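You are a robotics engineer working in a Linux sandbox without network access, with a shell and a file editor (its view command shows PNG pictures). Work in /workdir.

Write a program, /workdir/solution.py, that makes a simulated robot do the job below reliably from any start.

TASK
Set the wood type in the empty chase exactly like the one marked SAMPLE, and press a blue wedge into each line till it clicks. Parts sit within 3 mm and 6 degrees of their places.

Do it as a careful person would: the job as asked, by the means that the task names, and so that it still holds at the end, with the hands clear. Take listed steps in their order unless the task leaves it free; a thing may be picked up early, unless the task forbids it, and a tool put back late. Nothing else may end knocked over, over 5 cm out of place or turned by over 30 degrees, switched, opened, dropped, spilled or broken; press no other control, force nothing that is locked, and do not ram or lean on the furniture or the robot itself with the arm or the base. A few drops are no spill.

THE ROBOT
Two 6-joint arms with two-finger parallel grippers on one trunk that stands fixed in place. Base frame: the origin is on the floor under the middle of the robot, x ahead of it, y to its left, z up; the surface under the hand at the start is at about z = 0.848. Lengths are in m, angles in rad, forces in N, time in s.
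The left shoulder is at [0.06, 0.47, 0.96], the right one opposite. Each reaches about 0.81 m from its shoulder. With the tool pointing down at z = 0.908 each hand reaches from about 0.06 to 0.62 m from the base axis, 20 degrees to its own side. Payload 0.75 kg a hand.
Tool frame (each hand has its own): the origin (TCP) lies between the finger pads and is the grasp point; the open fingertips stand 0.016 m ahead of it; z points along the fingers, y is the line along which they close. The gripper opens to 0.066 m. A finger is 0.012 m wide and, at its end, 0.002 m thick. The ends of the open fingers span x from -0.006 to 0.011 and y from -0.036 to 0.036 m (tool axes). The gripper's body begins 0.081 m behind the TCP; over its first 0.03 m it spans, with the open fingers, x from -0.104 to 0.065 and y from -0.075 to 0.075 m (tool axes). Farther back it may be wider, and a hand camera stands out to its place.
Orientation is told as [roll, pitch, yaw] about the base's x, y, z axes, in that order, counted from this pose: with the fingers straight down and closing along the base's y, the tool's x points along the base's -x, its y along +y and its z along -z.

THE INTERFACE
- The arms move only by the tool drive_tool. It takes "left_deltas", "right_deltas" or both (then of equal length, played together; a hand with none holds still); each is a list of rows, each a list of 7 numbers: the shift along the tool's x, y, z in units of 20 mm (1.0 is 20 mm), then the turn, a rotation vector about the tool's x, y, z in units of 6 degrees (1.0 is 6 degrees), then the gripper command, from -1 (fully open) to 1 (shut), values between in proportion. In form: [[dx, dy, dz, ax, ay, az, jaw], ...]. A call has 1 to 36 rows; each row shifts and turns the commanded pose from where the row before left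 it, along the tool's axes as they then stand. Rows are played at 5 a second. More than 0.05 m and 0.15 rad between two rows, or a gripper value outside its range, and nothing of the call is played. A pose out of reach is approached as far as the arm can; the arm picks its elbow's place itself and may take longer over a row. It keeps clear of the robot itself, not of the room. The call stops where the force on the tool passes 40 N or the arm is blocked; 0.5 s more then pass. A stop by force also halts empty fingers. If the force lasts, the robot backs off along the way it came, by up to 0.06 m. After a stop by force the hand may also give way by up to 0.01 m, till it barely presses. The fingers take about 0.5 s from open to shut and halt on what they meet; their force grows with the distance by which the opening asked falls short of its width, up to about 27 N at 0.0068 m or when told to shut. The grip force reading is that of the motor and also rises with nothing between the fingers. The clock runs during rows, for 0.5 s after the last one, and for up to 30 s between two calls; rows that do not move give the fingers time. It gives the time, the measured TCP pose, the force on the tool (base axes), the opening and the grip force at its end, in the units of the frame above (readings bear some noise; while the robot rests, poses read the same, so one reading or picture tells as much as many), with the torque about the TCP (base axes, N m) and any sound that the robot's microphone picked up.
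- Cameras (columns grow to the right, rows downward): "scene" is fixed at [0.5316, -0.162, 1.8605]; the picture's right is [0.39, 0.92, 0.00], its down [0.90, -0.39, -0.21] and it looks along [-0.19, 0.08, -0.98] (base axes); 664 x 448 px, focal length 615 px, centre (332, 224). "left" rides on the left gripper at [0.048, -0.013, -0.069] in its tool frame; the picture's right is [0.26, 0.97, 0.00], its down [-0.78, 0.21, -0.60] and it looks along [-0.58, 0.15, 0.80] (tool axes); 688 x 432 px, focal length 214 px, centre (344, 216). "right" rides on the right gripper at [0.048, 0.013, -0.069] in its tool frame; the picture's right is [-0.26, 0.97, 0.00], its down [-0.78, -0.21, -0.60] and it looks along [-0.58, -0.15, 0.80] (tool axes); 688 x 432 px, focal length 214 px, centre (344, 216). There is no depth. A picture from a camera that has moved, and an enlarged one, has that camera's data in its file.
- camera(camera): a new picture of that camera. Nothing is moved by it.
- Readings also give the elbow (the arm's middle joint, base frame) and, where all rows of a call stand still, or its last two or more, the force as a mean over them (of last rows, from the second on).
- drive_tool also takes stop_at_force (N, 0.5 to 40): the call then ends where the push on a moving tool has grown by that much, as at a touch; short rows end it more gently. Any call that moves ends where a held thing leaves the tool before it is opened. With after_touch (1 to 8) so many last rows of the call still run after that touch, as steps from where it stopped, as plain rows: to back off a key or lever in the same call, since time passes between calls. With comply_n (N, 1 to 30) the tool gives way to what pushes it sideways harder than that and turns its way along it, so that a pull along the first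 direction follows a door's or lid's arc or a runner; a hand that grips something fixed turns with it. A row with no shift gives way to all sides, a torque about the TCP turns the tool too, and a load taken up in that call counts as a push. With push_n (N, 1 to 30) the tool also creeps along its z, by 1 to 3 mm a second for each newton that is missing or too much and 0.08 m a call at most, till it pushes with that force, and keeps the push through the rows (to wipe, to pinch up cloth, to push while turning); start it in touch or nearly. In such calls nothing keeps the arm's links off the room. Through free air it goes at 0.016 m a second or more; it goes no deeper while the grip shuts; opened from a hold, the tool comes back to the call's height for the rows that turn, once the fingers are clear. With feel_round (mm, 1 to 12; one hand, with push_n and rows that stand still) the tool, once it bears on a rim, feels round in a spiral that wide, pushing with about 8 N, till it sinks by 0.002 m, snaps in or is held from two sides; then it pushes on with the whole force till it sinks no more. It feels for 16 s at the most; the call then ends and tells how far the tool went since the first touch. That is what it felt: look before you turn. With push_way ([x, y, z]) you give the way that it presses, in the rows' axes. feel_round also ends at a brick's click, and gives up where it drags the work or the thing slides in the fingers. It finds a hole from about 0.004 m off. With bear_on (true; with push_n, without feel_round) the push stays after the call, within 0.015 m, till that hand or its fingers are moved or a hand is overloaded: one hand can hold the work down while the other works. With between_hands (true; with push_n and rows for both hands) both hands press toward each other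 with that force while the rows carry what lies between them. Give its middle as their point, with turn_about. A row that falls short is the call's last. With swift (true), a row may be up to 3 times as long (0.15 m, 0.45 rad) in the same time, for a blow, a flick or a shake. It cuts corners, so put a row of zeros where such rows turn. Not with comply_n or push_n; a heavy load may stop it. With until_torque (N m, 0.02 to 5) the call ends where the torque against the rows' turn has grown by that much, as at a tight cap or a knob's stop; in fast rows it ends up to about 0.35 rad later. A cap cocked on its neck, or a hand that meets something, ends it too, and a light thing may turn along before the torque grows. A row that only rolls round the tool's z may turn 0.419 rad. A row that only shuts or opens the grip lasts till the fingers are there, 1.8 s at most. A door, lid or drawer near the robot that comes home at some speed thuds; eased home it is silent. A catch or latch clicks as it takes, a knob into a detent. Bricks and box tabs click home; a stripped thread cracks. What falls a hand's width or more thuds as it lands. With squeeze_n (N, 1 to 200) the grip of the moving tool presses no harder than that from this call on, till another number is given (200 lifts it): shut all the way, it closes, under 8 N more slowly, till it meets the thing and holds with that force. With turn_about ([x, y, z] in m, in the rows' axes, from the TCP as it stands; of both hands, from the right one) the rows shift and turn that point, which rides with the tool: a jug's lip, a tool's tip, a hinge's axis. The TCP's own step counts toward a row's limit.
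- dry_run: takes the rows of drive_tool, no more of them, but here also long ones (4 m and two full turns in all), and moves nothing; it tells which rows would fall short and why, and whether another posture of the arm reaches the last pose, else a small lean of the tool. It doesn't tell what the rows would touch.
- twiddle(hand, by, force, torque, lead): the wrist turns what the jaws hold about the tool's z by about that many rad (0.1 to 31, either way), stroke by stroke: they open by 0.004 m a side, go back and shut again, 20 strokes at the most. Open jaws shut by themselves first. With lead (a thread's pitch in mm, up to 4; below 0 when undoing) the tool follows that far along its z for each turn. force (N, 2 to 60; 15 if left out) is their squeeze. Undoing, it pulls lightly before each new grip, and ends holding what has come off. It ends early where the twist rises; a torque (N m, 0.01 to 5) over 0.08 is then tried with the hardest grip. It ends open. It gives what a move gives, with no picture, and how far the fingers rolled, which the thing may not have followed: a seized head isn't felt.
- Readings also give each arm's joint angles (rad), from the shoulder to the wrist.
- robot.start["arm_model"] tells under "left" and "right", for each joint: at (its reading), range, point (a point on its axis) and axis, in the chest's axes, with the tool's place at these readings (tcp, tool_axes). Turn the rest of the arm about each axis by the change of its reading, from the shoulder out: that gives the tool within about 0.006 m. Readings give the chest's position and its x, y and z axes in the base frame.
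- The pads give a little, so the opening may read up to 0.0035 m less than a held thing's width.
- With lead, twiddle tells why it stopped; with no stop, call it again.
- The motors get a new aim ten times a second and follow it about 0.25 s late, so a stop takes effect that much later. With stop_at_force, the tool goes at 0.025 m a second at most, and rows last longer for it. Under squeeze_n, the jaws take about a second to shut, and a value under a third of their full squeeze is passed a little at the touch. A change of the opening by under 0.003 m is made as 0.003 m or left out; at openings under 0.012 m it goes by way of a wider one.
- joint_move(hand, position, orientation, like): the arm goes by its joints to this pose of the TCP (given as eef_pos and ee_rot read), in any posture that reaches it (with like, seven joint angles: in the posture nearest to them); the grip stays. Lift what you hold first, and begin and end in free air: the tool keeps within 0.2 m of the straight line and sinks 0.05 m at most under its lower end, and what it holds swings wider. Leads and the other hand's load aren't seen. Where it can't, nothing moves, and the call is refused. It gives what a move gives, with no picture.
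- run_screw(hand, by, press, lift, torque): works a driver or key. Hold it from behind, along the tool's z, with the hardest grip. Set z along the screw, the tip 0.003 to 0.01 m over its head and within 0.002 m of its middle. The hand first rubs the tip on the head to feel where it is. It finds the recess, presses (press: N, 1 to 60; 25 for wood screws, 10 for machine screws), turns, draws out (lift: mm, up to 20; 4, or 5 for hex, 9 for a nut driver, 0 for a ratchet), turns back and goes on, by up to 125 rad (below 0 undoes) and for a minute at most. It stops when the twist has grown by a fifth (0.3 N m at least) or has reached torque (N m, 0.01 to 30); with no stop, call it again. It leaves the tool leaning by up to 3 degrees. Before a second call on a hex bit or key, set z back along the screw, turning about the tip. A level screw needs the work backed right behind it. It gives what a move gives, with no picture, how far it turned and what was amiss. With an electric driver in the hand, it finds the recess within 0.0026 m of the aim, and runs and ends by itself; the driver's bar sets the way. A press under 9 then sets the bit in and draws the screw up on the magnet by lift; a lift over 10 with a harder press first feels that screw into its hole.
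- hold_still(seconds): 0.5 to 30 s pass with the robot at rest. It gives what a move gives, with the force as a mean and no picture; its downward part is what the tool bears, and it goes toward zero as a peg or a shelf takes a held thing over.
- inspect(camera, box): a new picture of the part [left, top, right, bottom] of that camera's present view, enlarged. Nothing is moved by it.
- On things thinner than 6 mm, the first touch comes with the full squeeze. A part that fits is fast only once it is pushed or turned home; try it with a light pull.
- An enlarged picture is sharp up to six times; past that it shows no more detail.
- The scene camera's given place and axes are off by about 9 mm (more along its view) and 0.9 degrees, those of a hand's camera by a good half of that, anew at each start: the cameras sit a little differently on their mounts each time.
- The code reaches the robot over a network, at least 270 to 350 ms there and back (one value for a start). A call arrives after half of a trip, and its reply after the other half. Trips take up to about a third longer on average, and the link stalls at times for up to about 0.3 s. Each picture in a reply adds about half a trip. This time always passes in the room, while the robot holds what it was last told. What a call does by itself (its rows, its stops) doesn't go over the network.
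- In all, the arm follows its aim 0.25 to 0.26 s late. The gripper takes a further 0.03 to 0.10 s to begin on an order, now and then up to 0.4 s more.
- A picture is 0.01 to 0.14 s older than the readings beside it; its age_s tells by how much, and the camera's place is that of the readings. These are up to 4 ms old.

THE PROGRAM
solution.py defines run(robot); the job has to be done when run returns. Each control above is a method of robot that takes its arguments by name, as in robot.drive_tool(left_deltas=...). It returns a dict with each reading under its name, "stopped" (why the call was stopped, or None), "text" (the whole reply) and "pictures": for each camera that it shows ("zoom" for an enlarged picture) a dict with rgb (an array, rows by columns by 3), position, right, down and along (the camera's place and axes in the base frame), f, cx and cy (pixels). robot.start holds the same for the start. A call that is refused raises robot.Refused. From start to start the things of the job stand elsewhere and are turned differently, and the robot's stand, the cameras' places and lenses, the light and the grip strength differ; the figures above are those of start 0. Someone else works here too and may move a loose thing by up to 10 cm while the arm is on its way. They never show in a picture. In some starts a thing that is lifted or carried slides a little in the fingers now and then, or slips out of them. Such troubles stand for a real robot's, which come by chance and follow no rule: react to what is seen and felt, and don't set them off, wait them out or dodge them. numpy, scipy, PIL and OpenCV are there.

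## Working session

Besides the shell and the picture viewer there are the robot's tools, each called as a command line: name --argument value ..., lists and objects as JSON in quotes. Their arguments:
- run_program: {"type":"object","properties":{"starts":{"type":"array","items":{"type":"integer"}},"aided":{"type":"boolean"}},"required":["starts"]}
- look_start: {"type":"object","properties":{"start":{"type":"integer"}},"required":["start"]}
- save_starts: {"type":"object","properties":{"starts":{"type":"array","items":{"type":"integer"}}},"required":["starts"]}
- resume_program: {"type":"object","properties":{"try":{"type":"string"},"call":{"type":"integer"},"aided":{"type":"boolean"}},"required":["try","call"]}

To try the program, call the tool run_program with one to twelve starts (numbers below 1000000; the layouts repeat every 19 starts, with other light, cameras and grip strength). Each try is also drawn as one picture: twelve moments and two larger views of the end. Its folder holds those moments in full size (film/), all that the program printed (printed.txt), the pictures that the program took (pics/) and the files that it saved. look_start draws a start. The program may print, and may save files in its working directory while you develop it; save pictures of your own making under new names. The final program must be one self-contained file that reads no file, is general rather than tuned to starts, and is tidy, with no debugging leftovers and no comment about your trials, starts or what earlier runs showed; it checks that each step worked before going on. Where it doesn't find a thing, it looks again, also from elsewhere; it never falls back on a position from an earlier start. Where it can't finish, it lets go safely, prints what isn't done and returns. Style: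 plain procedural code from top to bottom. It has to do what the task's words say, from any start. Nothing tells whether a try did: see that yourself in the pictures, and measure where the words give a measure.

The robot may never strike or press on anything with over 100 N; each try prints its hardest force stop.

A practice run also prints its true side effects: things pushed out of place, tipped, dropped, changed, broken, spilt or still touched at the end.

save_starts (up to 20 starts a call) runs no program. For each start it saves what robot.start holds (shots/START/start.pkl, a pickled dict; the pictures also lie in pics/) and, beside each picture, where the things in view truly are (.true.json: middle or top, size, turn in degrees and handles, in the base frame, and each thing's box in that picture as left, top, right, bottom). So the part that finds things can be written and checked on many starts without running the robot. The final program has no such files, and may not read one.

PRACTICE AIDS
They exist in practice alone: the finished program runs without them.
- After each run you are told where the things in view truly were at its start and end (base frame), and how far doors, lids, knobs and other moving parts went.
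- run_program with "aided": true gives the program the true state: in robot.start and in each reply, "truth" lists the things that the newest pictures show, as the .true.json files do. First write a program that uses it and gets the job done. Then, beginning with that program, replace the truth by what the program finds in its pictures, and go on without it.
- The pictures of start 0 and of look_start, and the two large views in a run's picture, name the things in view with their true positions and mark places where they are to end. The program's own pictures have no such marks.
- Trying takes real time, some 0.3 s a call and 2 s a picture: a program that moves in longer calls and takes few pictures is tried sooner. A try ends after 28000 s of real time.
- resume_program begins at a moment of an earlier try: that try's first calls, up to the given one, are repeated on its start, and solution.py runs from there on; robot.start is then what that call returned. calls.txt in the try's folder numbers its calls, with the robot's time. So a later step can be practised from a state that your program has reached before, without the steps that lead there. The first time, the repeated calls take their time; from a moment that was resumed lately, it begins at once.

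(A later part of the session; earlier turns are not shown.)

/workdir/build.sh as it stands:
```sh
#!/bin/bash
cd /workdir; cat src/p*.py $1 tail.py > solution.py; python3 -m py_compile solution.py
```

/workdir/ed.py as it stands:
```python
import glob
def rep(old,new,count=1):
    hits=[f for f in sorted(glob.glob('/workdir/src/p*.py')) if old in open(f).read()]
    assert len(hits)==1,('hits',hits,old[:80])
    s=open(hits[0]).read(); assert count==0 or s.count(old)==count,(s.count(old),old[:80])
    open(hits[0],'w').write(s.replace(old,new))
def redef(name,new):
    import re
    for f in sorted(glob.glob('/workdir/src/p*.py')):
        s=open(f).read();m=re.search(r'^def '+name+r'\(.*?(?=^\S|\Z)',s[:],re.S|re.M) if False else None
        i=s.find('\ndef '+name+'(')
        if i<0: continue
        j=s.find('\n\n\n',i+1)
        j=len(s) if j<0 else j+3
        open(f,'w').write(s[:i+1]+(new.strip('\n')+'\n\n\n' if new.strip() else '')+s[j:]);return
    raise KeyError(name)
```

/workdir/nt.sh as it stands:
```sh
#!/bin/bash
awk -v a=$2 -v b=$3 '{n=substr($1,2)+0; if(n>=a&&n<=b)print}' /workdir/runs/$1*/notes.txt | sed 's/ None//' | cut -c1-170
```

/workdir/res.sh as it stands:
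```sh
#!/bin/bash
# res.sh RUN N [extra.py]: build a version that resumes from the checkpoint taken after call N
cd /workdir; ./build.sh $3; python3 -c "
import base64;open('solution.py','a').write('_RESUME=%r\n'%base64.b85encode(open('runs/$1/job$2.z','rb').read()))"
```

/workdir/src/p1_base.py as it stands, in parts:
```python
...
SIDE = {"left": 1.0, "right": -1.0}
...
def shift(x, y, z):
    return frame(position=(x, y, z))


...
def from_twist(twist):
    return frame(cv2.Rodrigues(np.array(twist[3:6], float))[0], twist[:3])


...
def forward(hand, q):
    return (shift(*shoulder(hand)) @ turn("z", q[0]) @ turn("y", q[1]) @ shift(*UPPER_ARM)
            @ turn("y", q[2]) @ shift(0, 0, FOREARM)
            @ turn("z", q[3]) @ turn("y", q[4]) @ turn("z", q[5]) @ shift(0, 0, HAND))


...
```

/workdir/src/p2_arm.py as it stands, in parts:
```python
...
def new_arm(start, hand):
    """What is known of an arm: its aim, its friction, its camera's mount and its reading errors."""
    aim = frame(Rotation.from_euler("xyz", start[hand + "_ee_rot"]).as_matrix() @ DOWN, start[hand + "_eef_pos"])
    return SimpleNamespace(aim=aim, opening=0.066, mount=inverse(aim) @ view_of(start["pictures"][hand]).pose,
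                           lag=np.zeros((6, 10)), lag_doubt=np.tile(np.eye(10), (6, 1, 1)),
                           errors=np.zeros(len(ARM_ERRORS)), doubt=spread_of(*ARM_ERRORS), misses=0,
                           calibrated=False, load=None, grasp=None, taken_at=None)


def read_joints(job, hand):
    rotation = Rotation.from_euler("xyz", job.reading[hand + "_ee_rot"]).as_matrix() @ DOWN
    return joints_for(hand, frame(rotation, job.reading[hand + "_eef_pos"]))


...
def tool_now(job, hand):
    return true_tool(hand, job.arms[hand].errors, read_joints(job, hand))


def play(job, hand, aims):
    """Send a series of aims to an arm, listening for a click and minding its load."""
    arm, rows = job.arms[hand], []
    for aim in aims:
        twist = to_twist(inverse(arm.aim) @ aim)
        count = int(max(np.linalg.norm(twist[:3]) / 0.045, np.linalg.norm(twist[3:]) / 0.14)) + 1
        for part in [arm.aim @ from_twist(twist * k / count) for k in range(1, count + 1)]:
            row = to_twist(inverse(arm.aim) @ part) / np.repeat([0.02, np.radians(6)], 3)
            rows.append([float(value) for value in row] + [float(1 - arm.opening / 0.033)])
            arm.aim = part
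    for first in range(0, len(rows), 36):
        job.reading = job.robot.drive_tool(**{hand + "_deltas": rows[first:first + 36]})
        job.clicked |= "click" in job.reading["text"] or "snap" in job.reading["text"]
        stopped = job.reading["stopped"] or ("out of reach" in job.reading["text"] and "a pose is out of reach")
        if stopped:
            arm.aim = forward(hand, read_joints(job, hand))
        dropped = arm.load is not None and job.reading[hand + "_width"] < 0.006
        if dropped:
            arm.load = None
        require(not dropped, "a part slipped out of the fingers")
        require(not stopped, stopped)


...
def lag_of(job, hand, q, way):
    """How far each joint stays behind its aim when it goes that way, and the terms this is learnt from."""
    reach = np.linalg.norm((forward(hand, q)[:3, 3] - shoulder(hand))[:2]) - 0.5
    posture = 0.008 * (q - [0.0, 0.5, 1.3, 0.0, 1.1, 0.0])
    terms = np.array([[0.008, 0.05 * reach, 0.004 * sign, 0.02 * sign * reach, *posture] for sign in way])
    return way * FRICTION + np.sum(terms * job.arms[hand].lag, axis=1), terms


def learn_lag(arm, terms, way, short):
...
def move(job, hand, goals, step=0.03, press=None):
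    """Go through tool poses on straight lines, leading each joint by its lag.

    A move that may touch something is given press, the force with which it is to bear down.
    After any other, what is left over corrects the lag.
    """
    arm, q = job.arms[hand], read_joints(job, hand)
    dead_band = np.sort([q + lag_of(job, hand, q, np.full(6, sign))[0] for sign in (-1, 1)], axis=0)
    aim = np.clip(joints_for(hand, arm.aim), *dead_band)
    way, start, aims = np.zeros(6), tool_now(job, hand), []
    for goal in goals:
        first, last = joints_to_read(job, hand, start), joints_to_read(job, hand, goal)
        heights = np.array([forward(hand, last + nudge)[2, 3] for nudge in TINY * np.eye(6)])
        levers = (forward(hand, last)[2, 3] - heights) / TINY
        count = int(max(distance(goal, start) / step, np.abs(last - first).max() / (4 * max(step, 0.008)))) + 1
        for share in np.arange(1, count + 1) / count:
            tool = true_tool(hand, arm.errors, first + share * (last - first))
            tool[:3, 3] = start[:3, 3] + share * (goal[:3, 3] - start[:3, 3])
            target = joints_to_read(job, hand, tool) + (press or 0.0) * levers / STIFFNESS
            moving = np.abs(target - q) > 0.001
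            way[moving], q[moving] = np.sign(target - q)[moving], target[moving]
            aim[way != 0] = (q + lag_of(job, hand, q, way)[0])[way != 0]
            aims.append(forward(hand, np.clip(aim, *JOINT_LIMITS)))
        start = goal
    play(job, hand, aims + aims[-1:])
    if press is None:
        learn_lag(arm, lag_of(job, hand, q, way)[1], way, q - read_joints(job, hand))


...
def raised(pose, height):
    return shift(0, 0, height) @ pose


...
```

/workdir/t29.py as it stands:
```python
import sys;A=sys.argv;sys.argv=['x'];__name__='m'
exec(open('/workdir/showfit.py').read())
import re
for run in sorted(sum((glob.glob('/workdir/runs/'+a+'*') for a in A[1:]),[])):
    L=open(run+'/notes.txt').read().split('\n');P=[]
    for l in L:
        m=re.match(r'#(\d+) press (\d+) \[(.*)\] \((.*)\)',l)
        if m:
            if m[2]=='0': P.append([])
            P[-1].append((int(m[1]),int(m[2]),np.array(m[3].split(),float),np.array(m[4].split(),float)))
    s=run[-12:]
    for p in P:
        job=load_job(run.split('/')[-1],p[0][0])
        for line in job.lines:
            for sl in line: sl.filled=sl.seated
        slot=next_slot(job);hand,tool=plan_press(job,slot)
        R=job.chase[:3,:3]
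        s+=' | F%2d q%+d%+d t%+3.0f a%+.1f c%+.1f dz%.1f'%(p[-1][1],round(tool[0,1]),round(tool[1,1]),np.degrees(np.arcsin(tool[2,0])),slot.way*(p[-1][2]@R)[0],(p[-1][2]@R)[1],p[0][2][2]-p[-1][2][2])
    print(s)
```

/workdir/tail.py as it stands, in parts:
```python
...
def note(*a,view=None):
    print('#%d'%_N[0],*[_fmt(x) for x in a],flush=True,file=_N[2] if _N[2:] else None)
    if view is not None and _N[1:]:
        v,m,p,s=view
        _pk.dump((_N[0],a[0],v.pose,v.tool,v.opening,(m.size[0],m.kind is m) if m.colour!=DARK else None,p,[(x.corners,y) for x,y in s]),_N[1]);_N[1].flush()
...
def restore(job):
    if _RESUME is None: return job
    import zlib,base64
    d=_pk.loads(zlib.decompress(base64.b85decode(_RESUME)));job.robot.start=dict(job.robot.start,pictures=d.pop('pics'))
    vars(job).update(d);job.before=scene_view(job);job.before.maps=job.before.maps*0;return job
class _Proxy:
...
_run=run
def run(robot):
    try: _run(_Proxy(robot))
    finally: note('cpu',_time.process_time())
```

```bash
cd /workdir && export OMP_NUM_THREADS=1; grep -B2 '!!.*out of reach' runs/026_start17/notes.txt runs/026_start9/notes.txt runs/017_start1/notes.txt runs/018_start1/notes.txt| cut -c1-260; python3 - <<'E'
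exec(open('/workdir/ed.py').read())
rep('''            arm.aim = forward(hand, read_joints(job, hand))
''','''            arm.aim, arm.adrift = forward(hand, read_joints(job, hand)), True
''')
rep('''    if press is None:
        learn_lag(arm, lag_of(job, hand, q, way)[1], way, q - read_joints(job, hand))
''','''    short = q - read_joints(job, hand)
    if press is None and arm.adrift:
        arm.aim, arm.adrift = forward(hand, aim - short), False
    elif press is None:
        learn_lag(arm, lag_of(job, hand, q, way)[1], way, short)
''')
rep('''    After any other, what is left over corrects the lag.
''','''    After any other, what is left over corrects the lag, or the aim if a stop has left that adrift.
''')
rep('calibrated=False, load=None,','adrift=False, calibrated=False, load=None,')
E
sed -i 's/vars(job).update(d);job.before/vars(job).update(d);[vars(a).setdefault("adrift",True) for a in job.arms.values()];job.before/' tail.py; ./res.sh 026_start12 1433
```

```text
runs/017_start1/notes.txt-#77 held right 24.55 [1.4 0.2 -1.4 0.5 7.3 0.8] 0.84 0.84
runs/017_start1/notes.txt-#77 RESULT [544.6 -182.8 837.6] [inf]
runs/017_start1/notes.txt:#79 !! None (right hand out of reach, approached as far as the arm can: row 10 (row 10: joint 6 at its end (1 is at the shoulder); short by 0.003 m and 0.07 rad))
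runs/017_start1/notes.txt-#79 RESULT before right [516.0 -200.8 916.7] [515.6 -205.0 850.4]
runs/017_start1/notes.txt-#80 RESULT after [514.6 -201.5 1069.8] [517.9 -201.9 986.9]
runs/017_start1/notes.txt:#81 !! None (right hand out of reach, approached as far as the arm can: row 3 (row 3: joint 6 at its end (1 is at the shoulder); short by 0.009 m and 0.052 rad))
runs/017_start1/notes.txt:#82 !! None (right hand out of reach, approached as far as the arm can: row 2 (row 2: joint 6 at its end (1 is at the shoulder); short by 0.037 m and 0.07 rad))
runs/017_start1/notes.txt-#82 RESULT after slip [474.3 -211.9 1139.6] [-4.5 13.9 -154.0]
runs/017_start1/notes.txt:#83 !! None (right hand out of reach, approached as far as the arm can: row 1 (row 1: joint 6 at its end (1 is at the shoulder); short by 0.013 m and 0.035 rad))
--
runs/018_start1/notes.txt-#81 RESULT after slip [125.5 -220.5 1035.8] [2.1 0.0 -54.0]
runs/018_start1/notes.txt-#82 RESULT after slip [124.4 -219.7 1034.4] [2.0 -0.1 -53.9]
runs/018_start1/notes.txt:#83 !! None (right hand out of reach, approached as far as the arm can: row 16 (row 16: joint 6 at its end (1 is at the shoulder); short by 0.001 m and 0.14 rad))
runs/018_start1/notes.txt-#83 RESULT stop a pose is out of reach
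runs/018_start1/notes.txt:#84 !! None (right hand out of reach, approached as far as the arm can: row 1 (row 1: joint 6 at its end (1 is at the shoulder); short by 0.038 m and 0.035 rad))
```

resume_program --try "026_start12" --call 1433

```text
start 12: the program crashed; ended at 2955 s after 0 calls; force stops 0; side effects: none; picture: runs/027_start12/film.png
truly, at the start (base frame, m): empty type chase middle [0.426, -0.096, 0.863], turned -99.0 degrees; letter c block middle [0.536, 0.171, 0.871], turned -94.0 degrees; letter r block middle [0.424, 0.178, 0.871], turned -94.0 degrees; letter a block middle [0.543, 0.279, 0.871], turned -94.0 degrees; letter f block middle [0.48, 0.175, 0.871], turned -94.0 degrees; letter t block middle [0.431, 0.286, 0.871], turned -94.0 degrees; diamond ornament block middle [0.477, 0.121, 0.871], turned -94.0 degrees; letter f block middle [0.365, 0.128, 0.871], turned -94.0 degrees; letter a block middle [0.539, 0.225, 0.871], turned -94.0 degrees; letter i block middle [0.417, 0.07, 0.871], turned -94.0 degrees; letter r block middle [0.487, 0.282, 0.871], turned -94.0 degrees; diamond ornament block middle [0.428, 0.232, 0.871], turned -94.0 degrees; letter t block middle [0.473, 0.067, 0.871], turned -94.0 degrees; letter o block middle [0.529, 0.063, 0.871], turned -94.0 degrees; letter d block middle [0.361, 0.074, 0.871], turned -94.0 degrees; letter a block middle [0.372, 0.236, 0.871], turned -94.0 degrees
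truly, at the end (base frame, m): empty type chase middle [0.425, -0.096, 0.863], turned -100.0 degrees; letter c block middle [0.466, -0.166, 0.872], turned -100.0 degrees; letter r block middle [0.471, -0.139, 0.872], turned -100.0 degrees; letter a block middle [0.475, -0.109, 0.872], turned -100.0 degrees; letter f block middle [0.48, -0.083, 0.872], turned -100.0 degrees; letter t block middle [0.484, -0.059, 0.872], turned -99.0 degrees; diamond ornament block middle [0.414, -0.162, 0.872], turned -100.0 degrees; letter f block middle [0.417, -0.141, 0.872], turned -100.0 degrees; letter a block middle [0.377, -0.069, 0.872], turned -99.0 degrees; letter i block middle [0.427, -0.09, 0.876], turned 81.0 degrees; letter r block middle [0.491, 0.279, 0.871], turned -95.0 degrees; diamond ornament block middle [0.538, 0.169, 0.871], turned -4.0 degrees; letter t block middle [0.363, -0.151, 0.872], turned -100.0 degrees; letter o block middle [0.367, -0.125, 0.872], turned -100.0 degrees; letter d block middle [0.372, -0.098, 0.872], turned -100.0 degrees; letter a block middle [0.422, -0.114, 0.872], turned -99.0 degrees
Traceback (most recent call last):
  File "solution.py", line 1774, in run
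    try: _run(_Proxy(robot))
         ~~~~^^^^^^^^^^^^^^^
  File "solution.py", line 1699, in run
    scene_pose=view_of(robot.start["pictures"]["scene"]).pose,
                       ~~~~~~~~~~~~~~~~~~~~~~~^^^^^^^^^
KeyError: 'scene'
```

```bash
cd /workdir && python3 - <<'E'
s=open('tail.py').read()
s=s.replace("""def run(robot):
    try: _run(_Proxy(robot))""","""def run(robot):
    p=_Proxy(robot)
    if _RESUME:
        import zlib,base64
        p.start=dict(p.start,pictures={c:dict(q,rgb=np.zeros(q['rgb'].shape[:2]+(3,),np.uint8)) for c,q in _pk.loads(zlib.decompress(base64.b85decode(_RESUME)))['pics'].items()})
    try: _run(p)""")
open('tail.py','w').write(s)
E
./res.sh 026_start12 1433
```

```text
(no output)
```

resume_program --try "026_start12" --call 1433

```text
start 12: the program ran to its end; ended at 3681 s after 347 calls; force stops 0; side effects: none; picture: runs/028_start12/film.png
truly, at the start (base frame, m): empty type chase middle [0.426, -0.096, 0.863], turned -99.0 degrees; letter c block middle [0.536, 0.171, 0.871], turned -94.0 degrees; letter r block middle [0.424, 0.178, 0.871], turned -94.0 degrees; letter a block middle [0.543, 0.279, 0.871], turned -94.0 degrees; letter f block middle [0.48, 0.175, 0.871], turned -94.0 degrees; letter t block middle [0.431, 0.286, 0.871], turned -94.0 degrees; diamond ornament block middle [0.477, 0.121, 0.871], turned -94.0 degrees; letter f block middle [0.365, 0.128, 0.871], turned -94.0 degrees; letter a block middle [0.539, 0.225, 0.871], turned -94.0 degrees; letter i block middle [0.417, 0.07, 0.871], turned -94.0 degrees; letter r block middle [0.487, 0.282, 0.871], turned -94.0 degrees; diamond ornament block middle [0.428, 0.232, 0.871], turned -94.0 degrees; letter t block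 middle [0.473, 0.067, 0.871], turned -94.0 degrees; letter o block middle [0.529, 0.063, 0.871], turned -94.0 degrees; letter d block middle [0.361, 0.074, 0.871], turned -94.0 degrees; letter a block middle [0.372, 0.236, 0.871], turned -94.0 degrees
truly, at the end (base frame, m): empty type chase middle [0.425, -0.096, 0.863], turned -100.0 degrees; letter c block middle [0.465, -0.166, 0.872], turned -100.0 degrees; letter r block middle [0.47, -0.139, 0.872], turned -100.0 degrees; letter a block middle [0.475, -0.109, 0.872], turned -100.0 degrees; letter f block middle [0.48, -0.083, 0.872], turned -100.0 degrees; letter t block middle [0.484, -0.059, 0.872], turned -100.0 degrees; diamond ornament block middle [0.414, -0.162, 0.872], turned -100.0 degrees; letter f block middle [0.417, -0.141, 0.872], turned -100.0 degrees; letter a block middle [0.377, -0.07, 0.872], turned -100.0 degrees; letter i block middle [0.425, -0.093, 0.872], turned 80.0 degrees; letter r block middle [0.429, -0.072, 0.872], turned -100.0 degrees; diamond ornament block middle [0.433, -0.048, 0.872], turned -100.0 degrees; letter t block middle [0.363, -0.151, 0.872], turned -100.0 degrees; letter o block middle [0.367, -0.125, 0.872], turned -100.0 degrees; letter d block middle [0.372, -0.098, 0.872], turned -100.0 degrees; letter a block middle [0.422, -0.114, 0.872], turned -100.0 degrees
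Setback: the hand did not get to its place
Setback: the hand did not get to its place
Setback: a part is no longer seen in its line
Line 1 is set and locked.
Line 2 is set and locked.
Line 3 is set and locked.
```

```bash
cd /workdir && export OMP_NUM_THREADS=1; ./nt.sh 028 0 130 | grep -v " check "; python3 t29.py 028; grep " press " runs/028*/notes.txt
```

```text
#3 chase [427.4 -111.6 843.3] -99.77 1.00
#3 UNSOUND [-2.5 -0.8 0.0 0.0 0.0 0.0] -0.15 13.68 0.90
#5 identify 13.68 [425.4 -104.7 855.6] -99.18 [0.0 -0.4 0.9] [88.3 96.1] True True
#5 survey 6 missing 0
#5 STEP right 13.68 [425.4 -104.7] [365.7 58.2] cost 7.78 tilt [25.1 28.6] False [0.0 -0.4 0.9] [0.0 0.0 1.0]
#7 astray right 13.68 blur 2.15 [-0.4 0.8 -3.4 -23.2 40.4 4.8] 0.88
#13 SETBACK the hand did not get to its place
#16 chase [427.4 -111.5 843.3] -99.76 1.00
#16 UNSOUND [-2.5 -0.8 0.0 0.0 0.0 0.0] -0.15 13.68 0.90
#18 identify 13.68 [425.8 -104.7 855.0] -99.31 [0.0 -0.4 0.9] [88.3 96.0] True True
#18 survey 6 missing 0
#18 STEP right 13.68 [425.8 -104.7] [375.6 57.6] cost 7.91 tilt [25.7 28.6] False [0.0 -0.4 0.9] [0.0 0.0 1.0]
#20 astray right 13.68 blur 2.30 [-0.4 0.4 -2.5 -67.9 40.5 5.9] 0.92
#26 SETBACK the hand did not get to its place
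#29 chase [427.4 -111.5 843.3] -99.76 1.00
#29 UNSOUND [-2.5 -0.8 0.0 0.0 0.0 0.0] -0.16 13.68 0.90
#31 identify 13.68 [425.9 -104.6 855.0] -99.29 [0.0 -0.4 0.9] [90.6 96.0] True True
#31 survey 6 missing 0
#31 STEP right 13.68 [425.9 -104.6] [367.6 69.0] cost 7.04 tilt [3.9 15.3] False [0.0 -0.4 0.9] [-0.2 0.0 1.0]
#33 astray right 13.68 blur 2.56 [0.3 0.3 -0.6 -8.1 -10.7 11.2] 0.95
#40 at grasp [0.7 -1.8 -2.8 0.8 5.4 -1.4]
#41 shut 29.10 30.00 27.20
#43 held right 13.68 [-1.5 -0.2 1.3 4.1 42.1 -10.2] 0.84
#46 held right 13.68 [0.2 -0.1 -0.3 4.2 -1.6 -11.7] 0.92
#48 put -2.00 [-0.4 -0.2 1.9 1.7 -4.2 7.4] (14.20 25.80 2.00)
#49 put 2.00 [-0.4 -1.7 -1.1 -1.0 4.4 -2.4] (14.30 25.80 1.30)
#50 put 6.00 [-0.6 -1.6 -1.1 -4.1 11.4 0.3] (11.20 24.90 1.70)
#56 chase [427.4 -111.5 843.3] -99.79 1.00
#56 doubt 13.68 0.67 0.67
#56 UNSOUND [2.5 -0.8 0.0 0.0 0.0 0.0] -0.03 13.68 0.67
#56 doubt 13.68 0.67 0.67
#58 identify 13.68 [376.3 61.5 847.3] -136.79 [-0.0 -0.0 1.0] [98.4 98.4] True True
#58 survey 6 missing 0
#58 SETBACK a part is no longer seen in its line
#60 chase [427.4 -111.5 843.3] -99.80 1.00
#61 survey 6 missing 0
#61 STEP right 13.68 [376.3 61.5] [428.1 -107.5] cost 2.46 tilt [25.0 25.0] True [-0.0 -0.0 1.0] [0.0 -0.0 1.0]
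#64 sight right 13.68 blur 2.63 [0.1 0.1 1.0 -0.9 0.8 3.3] 1.00
#66 at grasp [0.5 0.4 0.3 -2.0 -1.3 0.5]
#67 shut 28.80 30.00 27.00
#69 held right 13.68 [-1.3 -0.3 1.9 -0.3 -8.4 0.2] 0.96
#72 sight right 179.10 blur 2.28 [-0.1 -0.0 0.2 3.6 -2.3 -3.6] 1.00
#73 held right 13.68 [-0.1 -0.3 -0.2 0.2 4.7 0.7] 0.92
#77 seat [5.5 -0.0 0.6 1.5 -2.6 -5.9] (-9.10 -7.30 0.10)
#78 seat [-1.2 -0.1 -1.2 1.3 4.5 -3.3] (-0.90 1.10 3.90)
#83 chase [427.4 -111.5 843.3] -99.77 1.00
#84 survey 5 missing 0
#84 STEP left 29.25 [493.6 261.7] [365.7 58.3] cost 1.06 tilt [15.0 15.0] False [0.0 0.0 1.0] [0.0 0.0 1.0]
#86 sight left 29.25 blur 2.21 [-1.7 0.1 1.4 1.4 4.1 6.0] 0.99
#90 at grasp [-0.4 -0.9 0.5 -3.0 0.6 -8.7]
#91 shut 28.80 30.00 27.10
#93 held left 29.25 [-0.9 0.4 1.6 -0.1 -1.5 4.8] 0.96
#95 held left 29.25 [-0.1 0.5 0.2 -1.4 4.3 3.1] 0.92
#97 put -2.00 [0.7 -1.6 1.9 0.1 -0.2 -5.1] (1.30 -1.20 4.60)
#98 put 2.00 [-1.5 1.7 0.8 11.7 -2.1 5.0] (-9.50 8.40 1.50)
#103 chase [427.4 -111.5 843.3] -99.77 1.00
#105 identify 29.25 [370.0 57.6 847.3] -138.91 [0.0 -0.0 1.0] [99.8 99.8] True True
#105 survey 5 missing 0
#105 STEP right 29.25 [370.0 57.6] [431.7 -86.6] cost 0.07 tilt [20.0 20.0] True [0.0 -0.0 1.0] [0.0 -0.0 1.0]
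#108 sight right 29.25 blur 2.18 [-0.5 0.0 1.3 -2.0 2.7 -1.1] 0.97
#110 at grasp [0.0 -0.2 0.2 -2.5 1.8 -7.2]
#111 shut 28.80 30.00 27.20
#113 held right 29.25 [-1.0 -0.0 1.6 -0.5 18.1 4.6] 0.92
#116 sight right 179.10 blur 2.15 [-0.0 -0.1 -1.3 1.8 2.1 0.4] 0.99
#117 held right 29.25 [-0.5 0.0 0.5 -0.7 2.1 5.4] 0.92
#124 seat [6.0 -0.3 0.6 4.1 -0.5 -4.1] (-9.50 -9.80 0.70)
#125 seat [-2.0 -0.0 0.4 -0.0 2.6 -0.3] (-4.20 -1.60 2.70)
#130 chase [427.4 -111.5 843.3] -99.77 1.00
/028_start12 | F 2 q+1+0 t+25 a+1.6 c-0.2 dz1.1 | F 4 q+1+0 t+15 a+0.9 c+0.7 dz1.1 | F 2 q+1+0 t+15 a-0.1 c+1.0 dz1.2
#232 press 0 [0.5 2.2 2.2] (-7.20 -9.70 3.60)
#233 press 2 [0.1 1.6 1.1] (-1.70 -0.30 8.80)
#295 press 0 [1.2 1.3 1.2] (7.60 11.50 11.60)
#296 press 2 [0.4 1.3 0.9] (0.40 1.50 9.00)
#297 press 4 [0.8 0.8 0.1] (5.50 9.10 14.70)
#339 press 0 [1.0 -0.7 1.6] (1.60 2.40 4.70)
#340 press 2 [1.0 -0.3 0.4] (7.40 9.30 11.70)
```

```bash
cd /workdir && cat > xpaths2.py <<'E'

_X={'n':0}
def _blind(view): return view.tool is None and view.f<700 and _X['n'] in(0,9)
_fc=find_chases
def find_chases(job,view): return [] if _blind(view) else _fc(job,view)
_gp=green_patch
def green_patch(job,view):
    p=_gp(job,view)
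    if _X['n'] in(0,9): note('patch',view.tool is None,view.f,len(p),p.mean(0)*1e3)
    return p[:0] if _blind(view) else p
_sv=survey
def survey(job):
    _X['n']+=1
    if _X['n']==9:
        job.chase=job.chase@shift(0.05,0.04,0)
        for a in job.arms.values(): a.aim=a.aim@from_twist([0.005,0.003,0.015,0.02,0.03,0]);a.adrift=True
        for h in SIDE: move(job,h,[raised(tool_now(job,h),0.05)])
    _sv(job)
E
./build.sh xpaths2.py
```

```text
(no output)
```

run_program --starts '[201,202,203,204,205,206,207,208]'

```text
start 201: the program ran to its end; ended at 369 s after 211 calls; force stops 0; side effects: none; picture: runs/029_start201/film.png
truly, at the start (base frame, m): empty type chase middle [0.478, -0.219, 0.863], turned -80.0 degrees; letter c block middle [0.512, 0.102, 0.871], turned -83.0 degrees; letter r block middle [0.401, 0.089, 0.871], turned -83.0 degrees; letter a block middle [0.499, 0.21, 0.871], turned -83.0 degrees; letter f block middle [0.457, 0.096, 0.871], turned -83.0 degrees; letter t block middle [0.388, 0.196, 0.871], turned -83.0 degrees; diamond ornament block middle [0.463, 0.042, 0.871], turned -83.0 degrees; letter f block middle [0.352, 0.029, 0.871], turned -83.0 degrees; letter a block middle [0.506, 0.156, 0.871], turned -83.0 degrees; letter i block middle [0.414, -0.018, 0.871], turned -83.0 degrees; letter r block middle [0.444, 0.203, 0.871], turned -83.0 degrees; diamond ornament block middle [0.395, 0.143, 0.871], turned -83.0 degrees; letter t block middle [0.47, -0.012, 0.871], turned -83.0 degrees; letter o block middle [0.525, -0.005, 0.871], turned -83.0 degrees; letter d block middle [0.358, -0.025, 0.871], turned -83.0 degrees; letter a block middle [0.339, 0.136, 0.871], turned -83.0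 degrees
truly, at the end (base frame, m): empty type chase middle [0.478, -0.219, 0.863], turned -80.0 degrees; letter c block middle [0.512, 0.102, 0.871], turned -83.0 degrees; letter r block middle [0.401, 0.089, 0.871], turned -83.0 degrees; letter a block middle [0.499, 0.21, 0.871], turned -83.0 degrees; letter f block middle [0.457, 0.096, 0.871], turned -83.0 degrees; letter t block middle [0.388, 0.196, 0.871], turned -83.0 degrees; diamond ornament block middle [0.463, 0.042, 0.871], turned -83.0 degrees; letter f block middle [0.352, 0.029, 0.871], turned -83.0 degrees; letter a block middle [0.506, 0.156, 0.871], turned -83.0 degrees; letter i block middle [0.414, -0.018, 0.871], turned -83.0 degrees; letter r block middle [0.444, 0.203, 0.871], turned -83.0 degrees; diamond ornament block middle [0.395, 0.143, 0.871], turned -83.0 degrees; letter t block middle [0.47, -0.012, 0.871], turned -83.0 degrees; letter o block middle [0.525, -0.005, 0.871], turned -83.0 degrees; letter d block middle [0.358, -0.025, 0.871], turned -83.0 degrees; letter a block middle [0.339, 0.136, 0.871], turned -83.0 degrees
Setback: a chase is not in sight
Setback: a chase is not in sight
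Setback: a chase is not in sight
Setback: a chase is not in sight
Setback: a chase is not in sight
Setback: a chase is not in sight
Setback: a chase is not in sight
Setback: a chase is not in sight
Setback: a chase is not in sight
Setback: a chase is not in sight
Setback: a chase is not in sight
Setback: a chase is not in sight
Setback: a chase is not in sight
Not done: the sample could not be read, so nothing was set.

start 202: the program ran to its end; ended at 1619 s after 908 calls; force stops 0; side effects: none; picture: runs/029_start202/film.png
truly, at the start (base frame, m): empty type chase middle [0.426, -0.096, 0.864], turned -99.0 degrees; letter c block middle [0.536, 0.171, 0.872], turned -94.0 degrees; letter r block middle [0.424, 0.178, 0.872], turned -94.0 degrees; letter a block middle [0.543, 0.279, 0.872], turned -94.0 degrees; letter f block middle [0.48, 0.175, 0.872], turned -94.0 degrees; letter t block middle [0.431, 0.286, 0.872], turned -94.0 degrees; diamond ornament block middle [0.477, 0.121, 0.872], turned -94.0 degrees; letter f block middle [0.365, 0.128, 0.872], turned -94.0 degrees; letter a block middle [0.539, 0.225, 0.872], turned -94.0 degrees; letter i block middle [0.417, 0.07, 0.872], turned -94.0 degrees; letter r block middle [0.487, 0.282, 0.872], turned -94.0 degrees; diamond ornament block middle [0.428, 0.232, 0.872], turned -94.0 degrees; letter t block middle [0.473, 0.067, 0.872], turned -94.0 degrees; letter o block middle [0.529, 0.063, 0.872], turned -94.0 degrees; letter d block middle [0.361, 0.074, 0.872], turned -94.0 degrees; letter a block middle [0.372, 0.236, 0.872], turned -94.0 degrees
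truly, at the end (base frame, m): empty type chase middle [0.425, -0.096, 0.864], turned -100.0 degrees; letter c block middle [0.466, -0.167, 0.873], turned -100.0 degrees; letter r block middle [0.471, -0.139, 0.873], turned -100.0 degrees; letter a block middle [0.422, -0.114, 0.873], turned -100.0 degrees; letter f block middle [0.418, -0.141, 0.873], turned -100.0 degrees; letter t block middle [0.484, -0.06, 0.873], turned -100.0 degrees; diamond ornament block middle [0.414, -0.162, 0.873], turned -100.0 degrees; letter f block middle [0.48, -0.083, 0.873], turned -100.0 degrees; letter a block middle [0.377, -0.07, 0.873], turned -100.0 degrees; letter i block middle [0.426, -0.093, 0.873], turned -99.0 degrees; letter r block middle [0.429, -0.072, 0.873], turned -99.0 degrees; diamond ornament block middle [0.433, -0.048, 0.873], turned -99.0 degrees; letter t block middle [0.363, -0.151, 0.873], turned -100.0 degrees; letter o block middle [0.368, -0.125, 0.873], turned -100.0 degrees; letter d block middle [0.373, -0.098, 0.873], turned -100.0 degrees; letter a block middle [0.476, -0.109, 0.873], turned -100.0 degrees
Setback: a thing is not where it was last seen
Setback: the hand did not get to its place
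Line 1 is set and locked.
Line 2 is set and locked.
Line 3 is set and locked.

start 203: the program ran to its end; ended at 1212 s after 688 calls; force stops 0; side effects: none; picture: runs/029_start203/film.png
truly, at the start (base frame, m): empty type chase middle [0.386, -0.207, 0.855], turned -102.0 degrees; letter c block middle [0.47, 0.066, 0.862], turned -94.0 degrees; letter r block middle [0.358, 0.075, 0.862], turned -94.0 degrees; letter a block middle [0.478, 0.174, 0.862], turned -94.0 degrees; letter f block middle [0.414, 0.07, 0.862], turned -94.0 degrees; letter t block middle [0.366, 0.182, 0.862], turned -94.0 degrees; diamond ornament block middle [0.41, 0.017, 0.862], turned -94.0 degrees; letter f block middle [0.298, 0.025, 0.862], turned -94.0 degrees; letter a block middle [0.474, 0.12, 0.862], turned -94.0 degrees; letter i block middle [0.35, -0.033, 0.862], turned -94.0 degrees; letter r block middle [0.422, 0.178, 0.862], turned -94.0 degrees; diamond ornament block middle [0.362, 0.128, 0.862], turned -94.0 degrees; letter t block middle [0.406, -0.037, 0.862], turned -94.0 degrees; letter o block middle [0.461, -0.042, 0.862], turned -94.0 degrees; letter d block middle [0.294, -0.029, 0.862], turned -94.0 degrees; letter a block middle [0.306, 0.133, 0.862], turned -94.0 degrees
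truly, at the end (base frame, m): empty type chase middle [0.386, -0.206, 0.855], turned -102.0 degrees; letter c block middle [0.423, -0.278, 0.863], turned -102.0 degrees; letter r block middle [0.429, -0.251, 0.863], turned -102.0 degrees; letter a block middle [0.382, -0.224, 0.863], turned -102.0 degrees; letter f block middle [0.376, -0.251, 0.863], turned -102.0 degrees; letter t block middle [0.321, -0.258, 0.863], turned -102.0 degrees; diamond ornament block middle [0.371, -0.271, 0.863], turned -102.0 degrees; letter f block middle [0.441, -0.195, 0.863], turned -102.0 degrees; letter a block middle [0.339, -0.178, 0.863], turned -102.0 degrees; letter i block middle [0.387, -0.203, 0.863], turned -102.0 degrees; letter r block middle [0.391, -0.182, 0.863], turned -102.0 degrees; diamond ornament block middle [0.396, -0.158, 0.863], turned -102.0 degrees; letter t block middle [0.446, -0.172, 0.863], turned -102.0 degrees; letter o block middle [0.327, -0.232, 0.863], turned -102.0 degrees; letter d block middle [0.332, -0.206, 0.863], turned -102.0 degrees; letter a block middle [0.435, -0.221, 0.863], turned -102.0 degrees
Line 1 is set and locked.
Line 2 is set and locked.
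Line 3 is set and locked.

start 204: the program ran to its end; ended at 1395 s after 805 calls; force stops 0; side effects: none; picture: runs/029_start204/film.png
truly, at the start (base frame, m): empty type chase middle [0.428, -0.195, 0.862], turned -95.0 degrees; letter c block middle [0.504, 0.091, 0.87], turned -85.0 degrees; letter r block middle [0.392, 0.081, 0.87], turned -85.0 degrees; letter a block middle [0.494, 0.199, 0.87], turned -85.0 degrees; letter f block middle [0.448, 0.086, 0.87], turned -85.0 degrees; letter t block middle [0.382, 0.188, 0.87], turned -85.0 degrees; diamond ornament block middle [0.453, 0.032, 0.87], turned -85.0 degrees; letter f block middle [0.342, 0.022, 0.87], turned -85.0 degrees; letter a block middle [0.499, 0.145, 0.87], turned -85.0 degrees; letter i block middle [0.402, -0.027, 0.87], turned -85.0 degrees; letter r block middle [0.438, 0.194, 0.87], turned -85.0 degrees; diamond ornament block middle [0.387, 0.135, 0.87], turned -85.0 degrees; letter t block middle [0.458, -0.021, 0.87], turned -85.0 degrees; letter o block middle [0.514, -0.016, 0.87], turned -85.0 degrees; letter d block middle [0.347, -0.032, 0.87], turned -85.0 degrees; letter a block middle [0.332, 0.129, 0.87], turned -85.0 degrees
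truly, at the end (base frame, m): empty type chase middle [0.427, -0.194, 0.862], turned -96.0 degrees; letter c block middle [0.473, -0.261, 0.871], turned -95.0 degrees; letter r block middle [0.476, -0.234, 0.871], turned -95.0 degrees; letter a block middle [0.426, -0.213, 0.871], turned -96.0 degrees; letter f block middle [0.423, -0.24, 0.871], turned -96.0 degrees; letter t block middle [0.369, -0.253, 0.871], turned -96.0 degrees; diamond ornament block middle [0.421, -0.26, 0.871], turned -96.0 degrees; letter f block middle [0.482, -0.177, 0.871], turned -95.0 degrees; letter a block middle [0.377, -0.172, 0.871], turned -96.0 degrees; letter i block middle [0.427, -0.191, 0.871], turned -96.0 degrees; letter r block middle [0.429, -0.17, 0.871], turned -96.0 degrees; diamond ornament block middle [0.432, -0.146, 0.871], turned -96.0 degrees; letter t block middle [0.484, -0.153, 0.871], turned -95.0 degrees; letter o block middle [0.372, -0.227, 0.871], turned -96.0 degrees; letter d block middle [0.375, -0.2, 0.871], turned -96.0 degrees; letter a block middle [0.479, -0.204, 0.871], turned -95.0 degrees
Setback: the hand did not get to its place
Setback: the hand did not get to its place
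Line 1 is set and locked.
Line 2 is set and locked.
Line 3 is set and locked.

start 205: the program ran to its end; ended at 1467 s after 848 calls; force stops 0; side effects: none; picture: runs/029_start205/film.png
truly, at the start (base frame, m): empty type chase middle [0.389, -0.164, 0.856], turned -85.0 degrees; letter c block middle [0.503, 0.164, 0.863], turned -87.0 degrees; letter r block middle [0.392, 0.158, 0.863], turned -87.0 degrees; letter a block middle [0.498, 0.272, 0.863], turned -87.0 degrees; letter f block middle [0.447, 0.161, 0.863], turned -87.0 degrees; letter t block middle [0.386, 0.266, 0.863], turned -87.0 degrees; diamond ornament block middle [0.45, 0.107, 0.863], turned -87.0 degrees; letter f block middle [0.338, 0.101, 0.863], turned -87.0 degrees; letter a block middle [0.501, 0.218, 0.863], turned -87.0 degrees; letter i block middle [0.397, 0.05, 0.863], turned -87.0 degrees; letter r block middle [0.442, 0.269, 0.863], turned -87.0 degrees; diamond ornament block middle [0.389, 0.212, 0.863], turned -87.0 degrees; letter t block middle [0.453, 0.053, 0.863], turned -87.0 degrees; letter o block middle [0.509, 0.056, 0.863], turned -87.0 degrees; letter d block middle [0.341, 0.047, 0.863], turned -87.0 degrees; letter a block middle [0.333, 0.209, 0.863], turned -87.0 degrees
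truly, at the end (base frame, m): empty type chase middle [0.389, -0.164, 0.856], turned -85.0 degrees; letter c block middle [0.447, -0.221, 0.864], turned -85.0 degrees; letter r block middle [0.444, -0.193, 0.864], turned -85.0 degrees; letter a block middle [0.39, -0.182, 0.864], turned -85.0 degrees; letter f block middle [0.393, -0.209, 0.864], turned -85.0 degrees; letter t block middle [0.343, -0.232, 0.864], turned -85.0 degrees; diamond ornament block middle [0.384, -0.116, 0.864], turned -85.0 degrees; letter f block middle [0.438, -0.137, 0.864], turned -85.0 degrees; letter a block middle [0.336, -0.151, 0.864], turned -85.0 degrees; letter i block middle [0.388, -0.16, 0.864], turned -85.0 degrees; letter r block middle [0.387, -0.139, 0.864], turned -85.0 degrees; diamond ornament block middle [0.395, -0.23, 0.864], turned -85.0 degrees; letter t block middle [0.436, -0.113, 0.864], turned -85.0 degrees; letter o block middle [0.341, -0.206, 0.864], turned -85.0 degrees; letter d block middle [0.338, -0.18, 0.864], turned -85.0 degrees; letter a block middle [0.441, -0.164, 0.864], turned -85.0 degrees
Setback: the hand did not get to its place
Setback: the hand did not get to its place
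Line 1 is set and locked.
Line 2 is set and locked.
Line 3 is set and locked.

start 206: the program ran to its end; ended at 358 s after 209 calls; force stops 0; side effects: none; picture: runs/029_start206/film.png
truly, at the start (base frame, m): empty type chase middle [0.46, -0.143, 0.857], turned -87.0 degrees; letter c block middle [0.56, 0.137, 0.864], turned -87.0 degrees; letter r block middle [0.448, 0.13, 0.864], turned -87.0 degrees; letter a block middle [0.554, 0.245, 0.864], turned -87.0 degrees; letter f block middle [0.504, 0.134, 0.864], turned -87.0 degrees; letter t block middle [0.442, 0.238, 0.864], turned -87.0 degrees; diamond ornament block middle [0.507, 0.08, 0.864], turned -87.0 degrees; letter f block middle [0.396, 0.073, 0.864], turned -87.0 degrees; letter a block middle [0.557, 0.191, 0.864], turned -87.0 degrees; letter i block middle [0.455, 0.022, 0.864], turned -87.0 degrees; letter r block middle [0.498, 0.241, 0.864], turned -87.0 degrees; diamond ornament block middle [0.445, 0.184, 0.864], turned -87.0 degrees; letter t block middle [0.511, 0.026, 0.864], turned -87.0 degrees; letter o block middle [0.566, 0.029, 0.864], turned -87.0 degrees; letter d block middle [0.399, 0.019, 0.864], turned -87.0 degrees; letter a block middle [0.389, 0.181, 0.864], turned -87.0 degrees
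truly, at the end (base frame, m): empty type chase middle [0.46, -0.143, 0.857], turned -87.0 degrees; letter c block middle [0.56, 0.137, 0.864], turned -87.0 degrees; letter r block middle [0.448, 0.13, 0.864], turned -87.0 degrees; letter a block middle [0.554, 0.245, 0.864], turned -87.0 degrees; letter f block middle [0.504, 0.134, 0.864], turned -87.0 degrees; letter t block middle [0.442, 0.238, 0.864], turned -87.0 degrees; diamond ornament block middle [0.507, 0.08, 0.864], turned -87.0 degrees; letter f block middle [0.396, 0.073, 0.864], turned -87.0 degrees; letter a block middle [0.557, 0.191, 0.864], turned -87.0 degrees; letter i block middle [0.455, 0.022, 0.864], turned -87.0 degrees; letter r block middle [0.498, 0.241, 0.864], turned -87.0 degrees; diamond ornament block middle [0.445, 0.184, 0.864], turned -87.0 degrees; letter t block middle [0.511, 0.026, 0.864], turned -87.0 degrees; letter o block middle [0.566, 0.029, 0.864], turned -87.0 degrees; letter d block middle [0.399, 0.019, 0.864], turned -87.0 degrees; letter a block middle [0.389, 0.181, 0.864], turned -87.0 degrees
Setback: a chase is not in sight
Setback: a chase is not in sight
Setback: a chase is not in sight
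Setback: a chase is not in sight
Setback: a chase is not in sight
Setback: a chase is not in sight
Setback: a chase is not in sight
Setback: a chase is not in sight
Setback: a chase is not in sight
Setback: a chase is not in sight
Setback: a chase is not in sight
Setback: a chase is not in sight
Setback: a chase is not in sight
Not done: the sample could not be read, so nothing was set.

start 207: the program ran to its end; ended at 1595 s after 890 calls; force stops 0; side effects: none; picture: runs/029_start207/film.png
truly, at the start (base frame, m): empty type chase middle [0.418, -0.202, 0.848], turned -88.0 degrees; letter c block middle [0.478, 0.088, 0.856], turned -89.0 degrees; letter r block middle [0.366, 0.086, 0.856], turned -89.0 degrees; letter a block middle [0.476, 0.196, 0.856], turned -89.0 degrees; letter f block middle [0.422, 0.087, 0.856], turned -89.0 degrees; letter t block middle [0.364, 0.194, 0.856], turned -89.0 degrees; diamond ornament block middle [0.423, 0.033, 0.856], turned -89.0 degrees; letter f block middle [0.311, 0.031, 0.856], turned -89.0 degrees; letter a block middle [0.477, 0.142, 0.856], turned -89.0 degrees; letter i block middle [0.368, -0.022, 0.856], turned -89.0 degrees; letter r block middle [0.42, 0.195, 0.856], turned -89.0 degrees; diamond ornament block middle [0.365, 0.14, 0.856], turned -89.0 degrees; letter t block middle [0.424, -0.021, 0.856], turned -89.0 degrees; letter o block middle [0.48, -0.02, 0.856], turned -89.0 degrees; letter d block middle [0.312, -0.023, 0.856], turned -89.0 degrees; letter a block middle [0.309, 0.139, 0.856], turned -89.0 degrees
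truly, at the end (base frame, m): empty type chase middle [0.416, -0.202, 0.848], turned -88.0 degrees; letter c block middle [0.47, -0.263, 0.857], turned -88.0 degrees; letter r block middle [0.469, -0.235, 0.857], turned -88.0 degrees; letter a block middle [0.416, -0.22, 0.857], turned -88.0 degrees; letter f block middle [0.417, -0.247, 0.857], turned -88.0 degrees; letter t block middle [0.366, -0.267, 0.857], turned -88.0 degrees; diamond ornament block middle [0.418, -0.268, 0.857], turned -88.0 degrees; letter f block middle [0.467, -0.178, 0.857], turned -88.0 degrees; letter a block middle [0.363, -0.186, 0.857], turned -88.0 degrees; letter i block middle [0.416, -0.198, 0.857], turned -88.0 degrees; letter r block middle [0.415, -0.177, 0.857], turned -88.0 degrees; diamond ornament block middle [0.415, -0.153, 0.857], turned -89.0 degrees; letter t block middle [0.467, -0.154, 0.857], turned -88.0 degrees; letter o block middle [0.365, -0.241, 0.857], turned -88.0 degrees; letter d block middle [0.364, -0.214, 0.857], turned -88.0 degrees; letter a block middle [0.468, -0.205, 0.857], turned -88.0 degrees
Setback: a chase is not in sight
Setback: a chase is not in sight
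Setback: a chase is not in sight
Setback: a chase is not in sight
Setback: a chase is not in sight
Setback: a chase is not in sight
Setback: the hand did not get to its place
Setback: the hand did not get to its place
Setback: the hand did not get to its place
Line 1 is set and locked.
Line 2 is set and locked.
Line 3 is set and locked.

start 208: the program ran to its end; ended at 1423 s after 812 calls; force stops 0; side effects: none; picture: runs/029_start208/film.png
truly, at the start (base frame, m): empty type chase middle [0.469, -0.221, 0.849], turned -98.0 degrees; letter c block middle [0.529, 0.067, 0.857], turned -91.0 degrees; letter r block middle [0.417, 0.068, 0.857], turned -91.0 degrees; letter a block middle [0.53, 0.175, 0.857], turned -91.0 degrees; letter f block middle [0.473, 0.067, 0.857], turned -91.0 degrees; letter t block middle [0.418, 0.176, 0.857], turned -91.0 degrees; diamond ornament block middle [0.473, 0.013, 0.857], turned -91.0 degrees; letter f block middle [0.361, 0.014, 0.857], turned -91.0 degrees; letter a block middle [0.53, 0.121, 0.857], turned -91.0 degrees; letter i block middle [0.416, -0.04, 0.857], turned -91.0 degrees; letter r block middle [0.474, 0.175, 0.857], turned -91.0 degrees; diamond ornament block middle [0.418, 0.122, 0.857], turned -91.0 degrees; letter t block middle [0.472, -0.041, 0.857], turned -91.0 degrees; letter o block middle [0.528, -0.041, 0.857], turned -91.0 degrees; letter d block middle [0.36, -0.04, 0.857], turned -91.0 degrees; letter a block middle [0.362, 0.122, 0.857], turned -91.0 degrees
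truly, at the end (base frame, m): empty type chase middle [0.468, -0.221, 0.849], turned -98.0 degrees; letter c block middle [0.51, -0.29, 0.858], turned -98.0 degrees; letter r block middle [0.514, -0.263, 0.858], turned -98.0 degrees; letter a block middle [0.465, -0.239, 0.858], turned -98.0 degrees; letter f block middle [0.461, -0.266, 0.858], turned -98.0 degrees; letter t block middle [0.406, -0.276, 0.858], turned -98.0 degrees; diamond ornament block middle [0.458, -0.287, 0.858], turned -98.0 degrees; letter f block middle [0.522, -0.206, 0.858], turned -98.0 degrees; letter a block middle [0.418, -0.196, 0.858], turned -98.0 degrees; letter i block middle [0.468, -0.217, 0.858], turned -98.0 degrees; letter r block middle [0.471, -0.197, 0.858], turned -99.0 degrees; diamond ornament block middle [0.475, -0.173, 0.858], turned -99.0 degrees; letter t block middle [0.526, -0.183, 0.858], turned -98.0 degrees; letter o block middle [0.41, -0.251, 0.858], turned -98.0 degrees; letter d block middle [0.414, -0.224, 0.858], turned -98.0 degrees; letter a block middle [0.519, -0.233, 0.858], turned -98.0 degrees
Setback: the hand did not get to its place
Setback: the hand did not get to its place
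Setback: the hand did not get to its place
Line 1 is set and locked.
Line 2 is set and locked.
Line 3 is set and locked.
```

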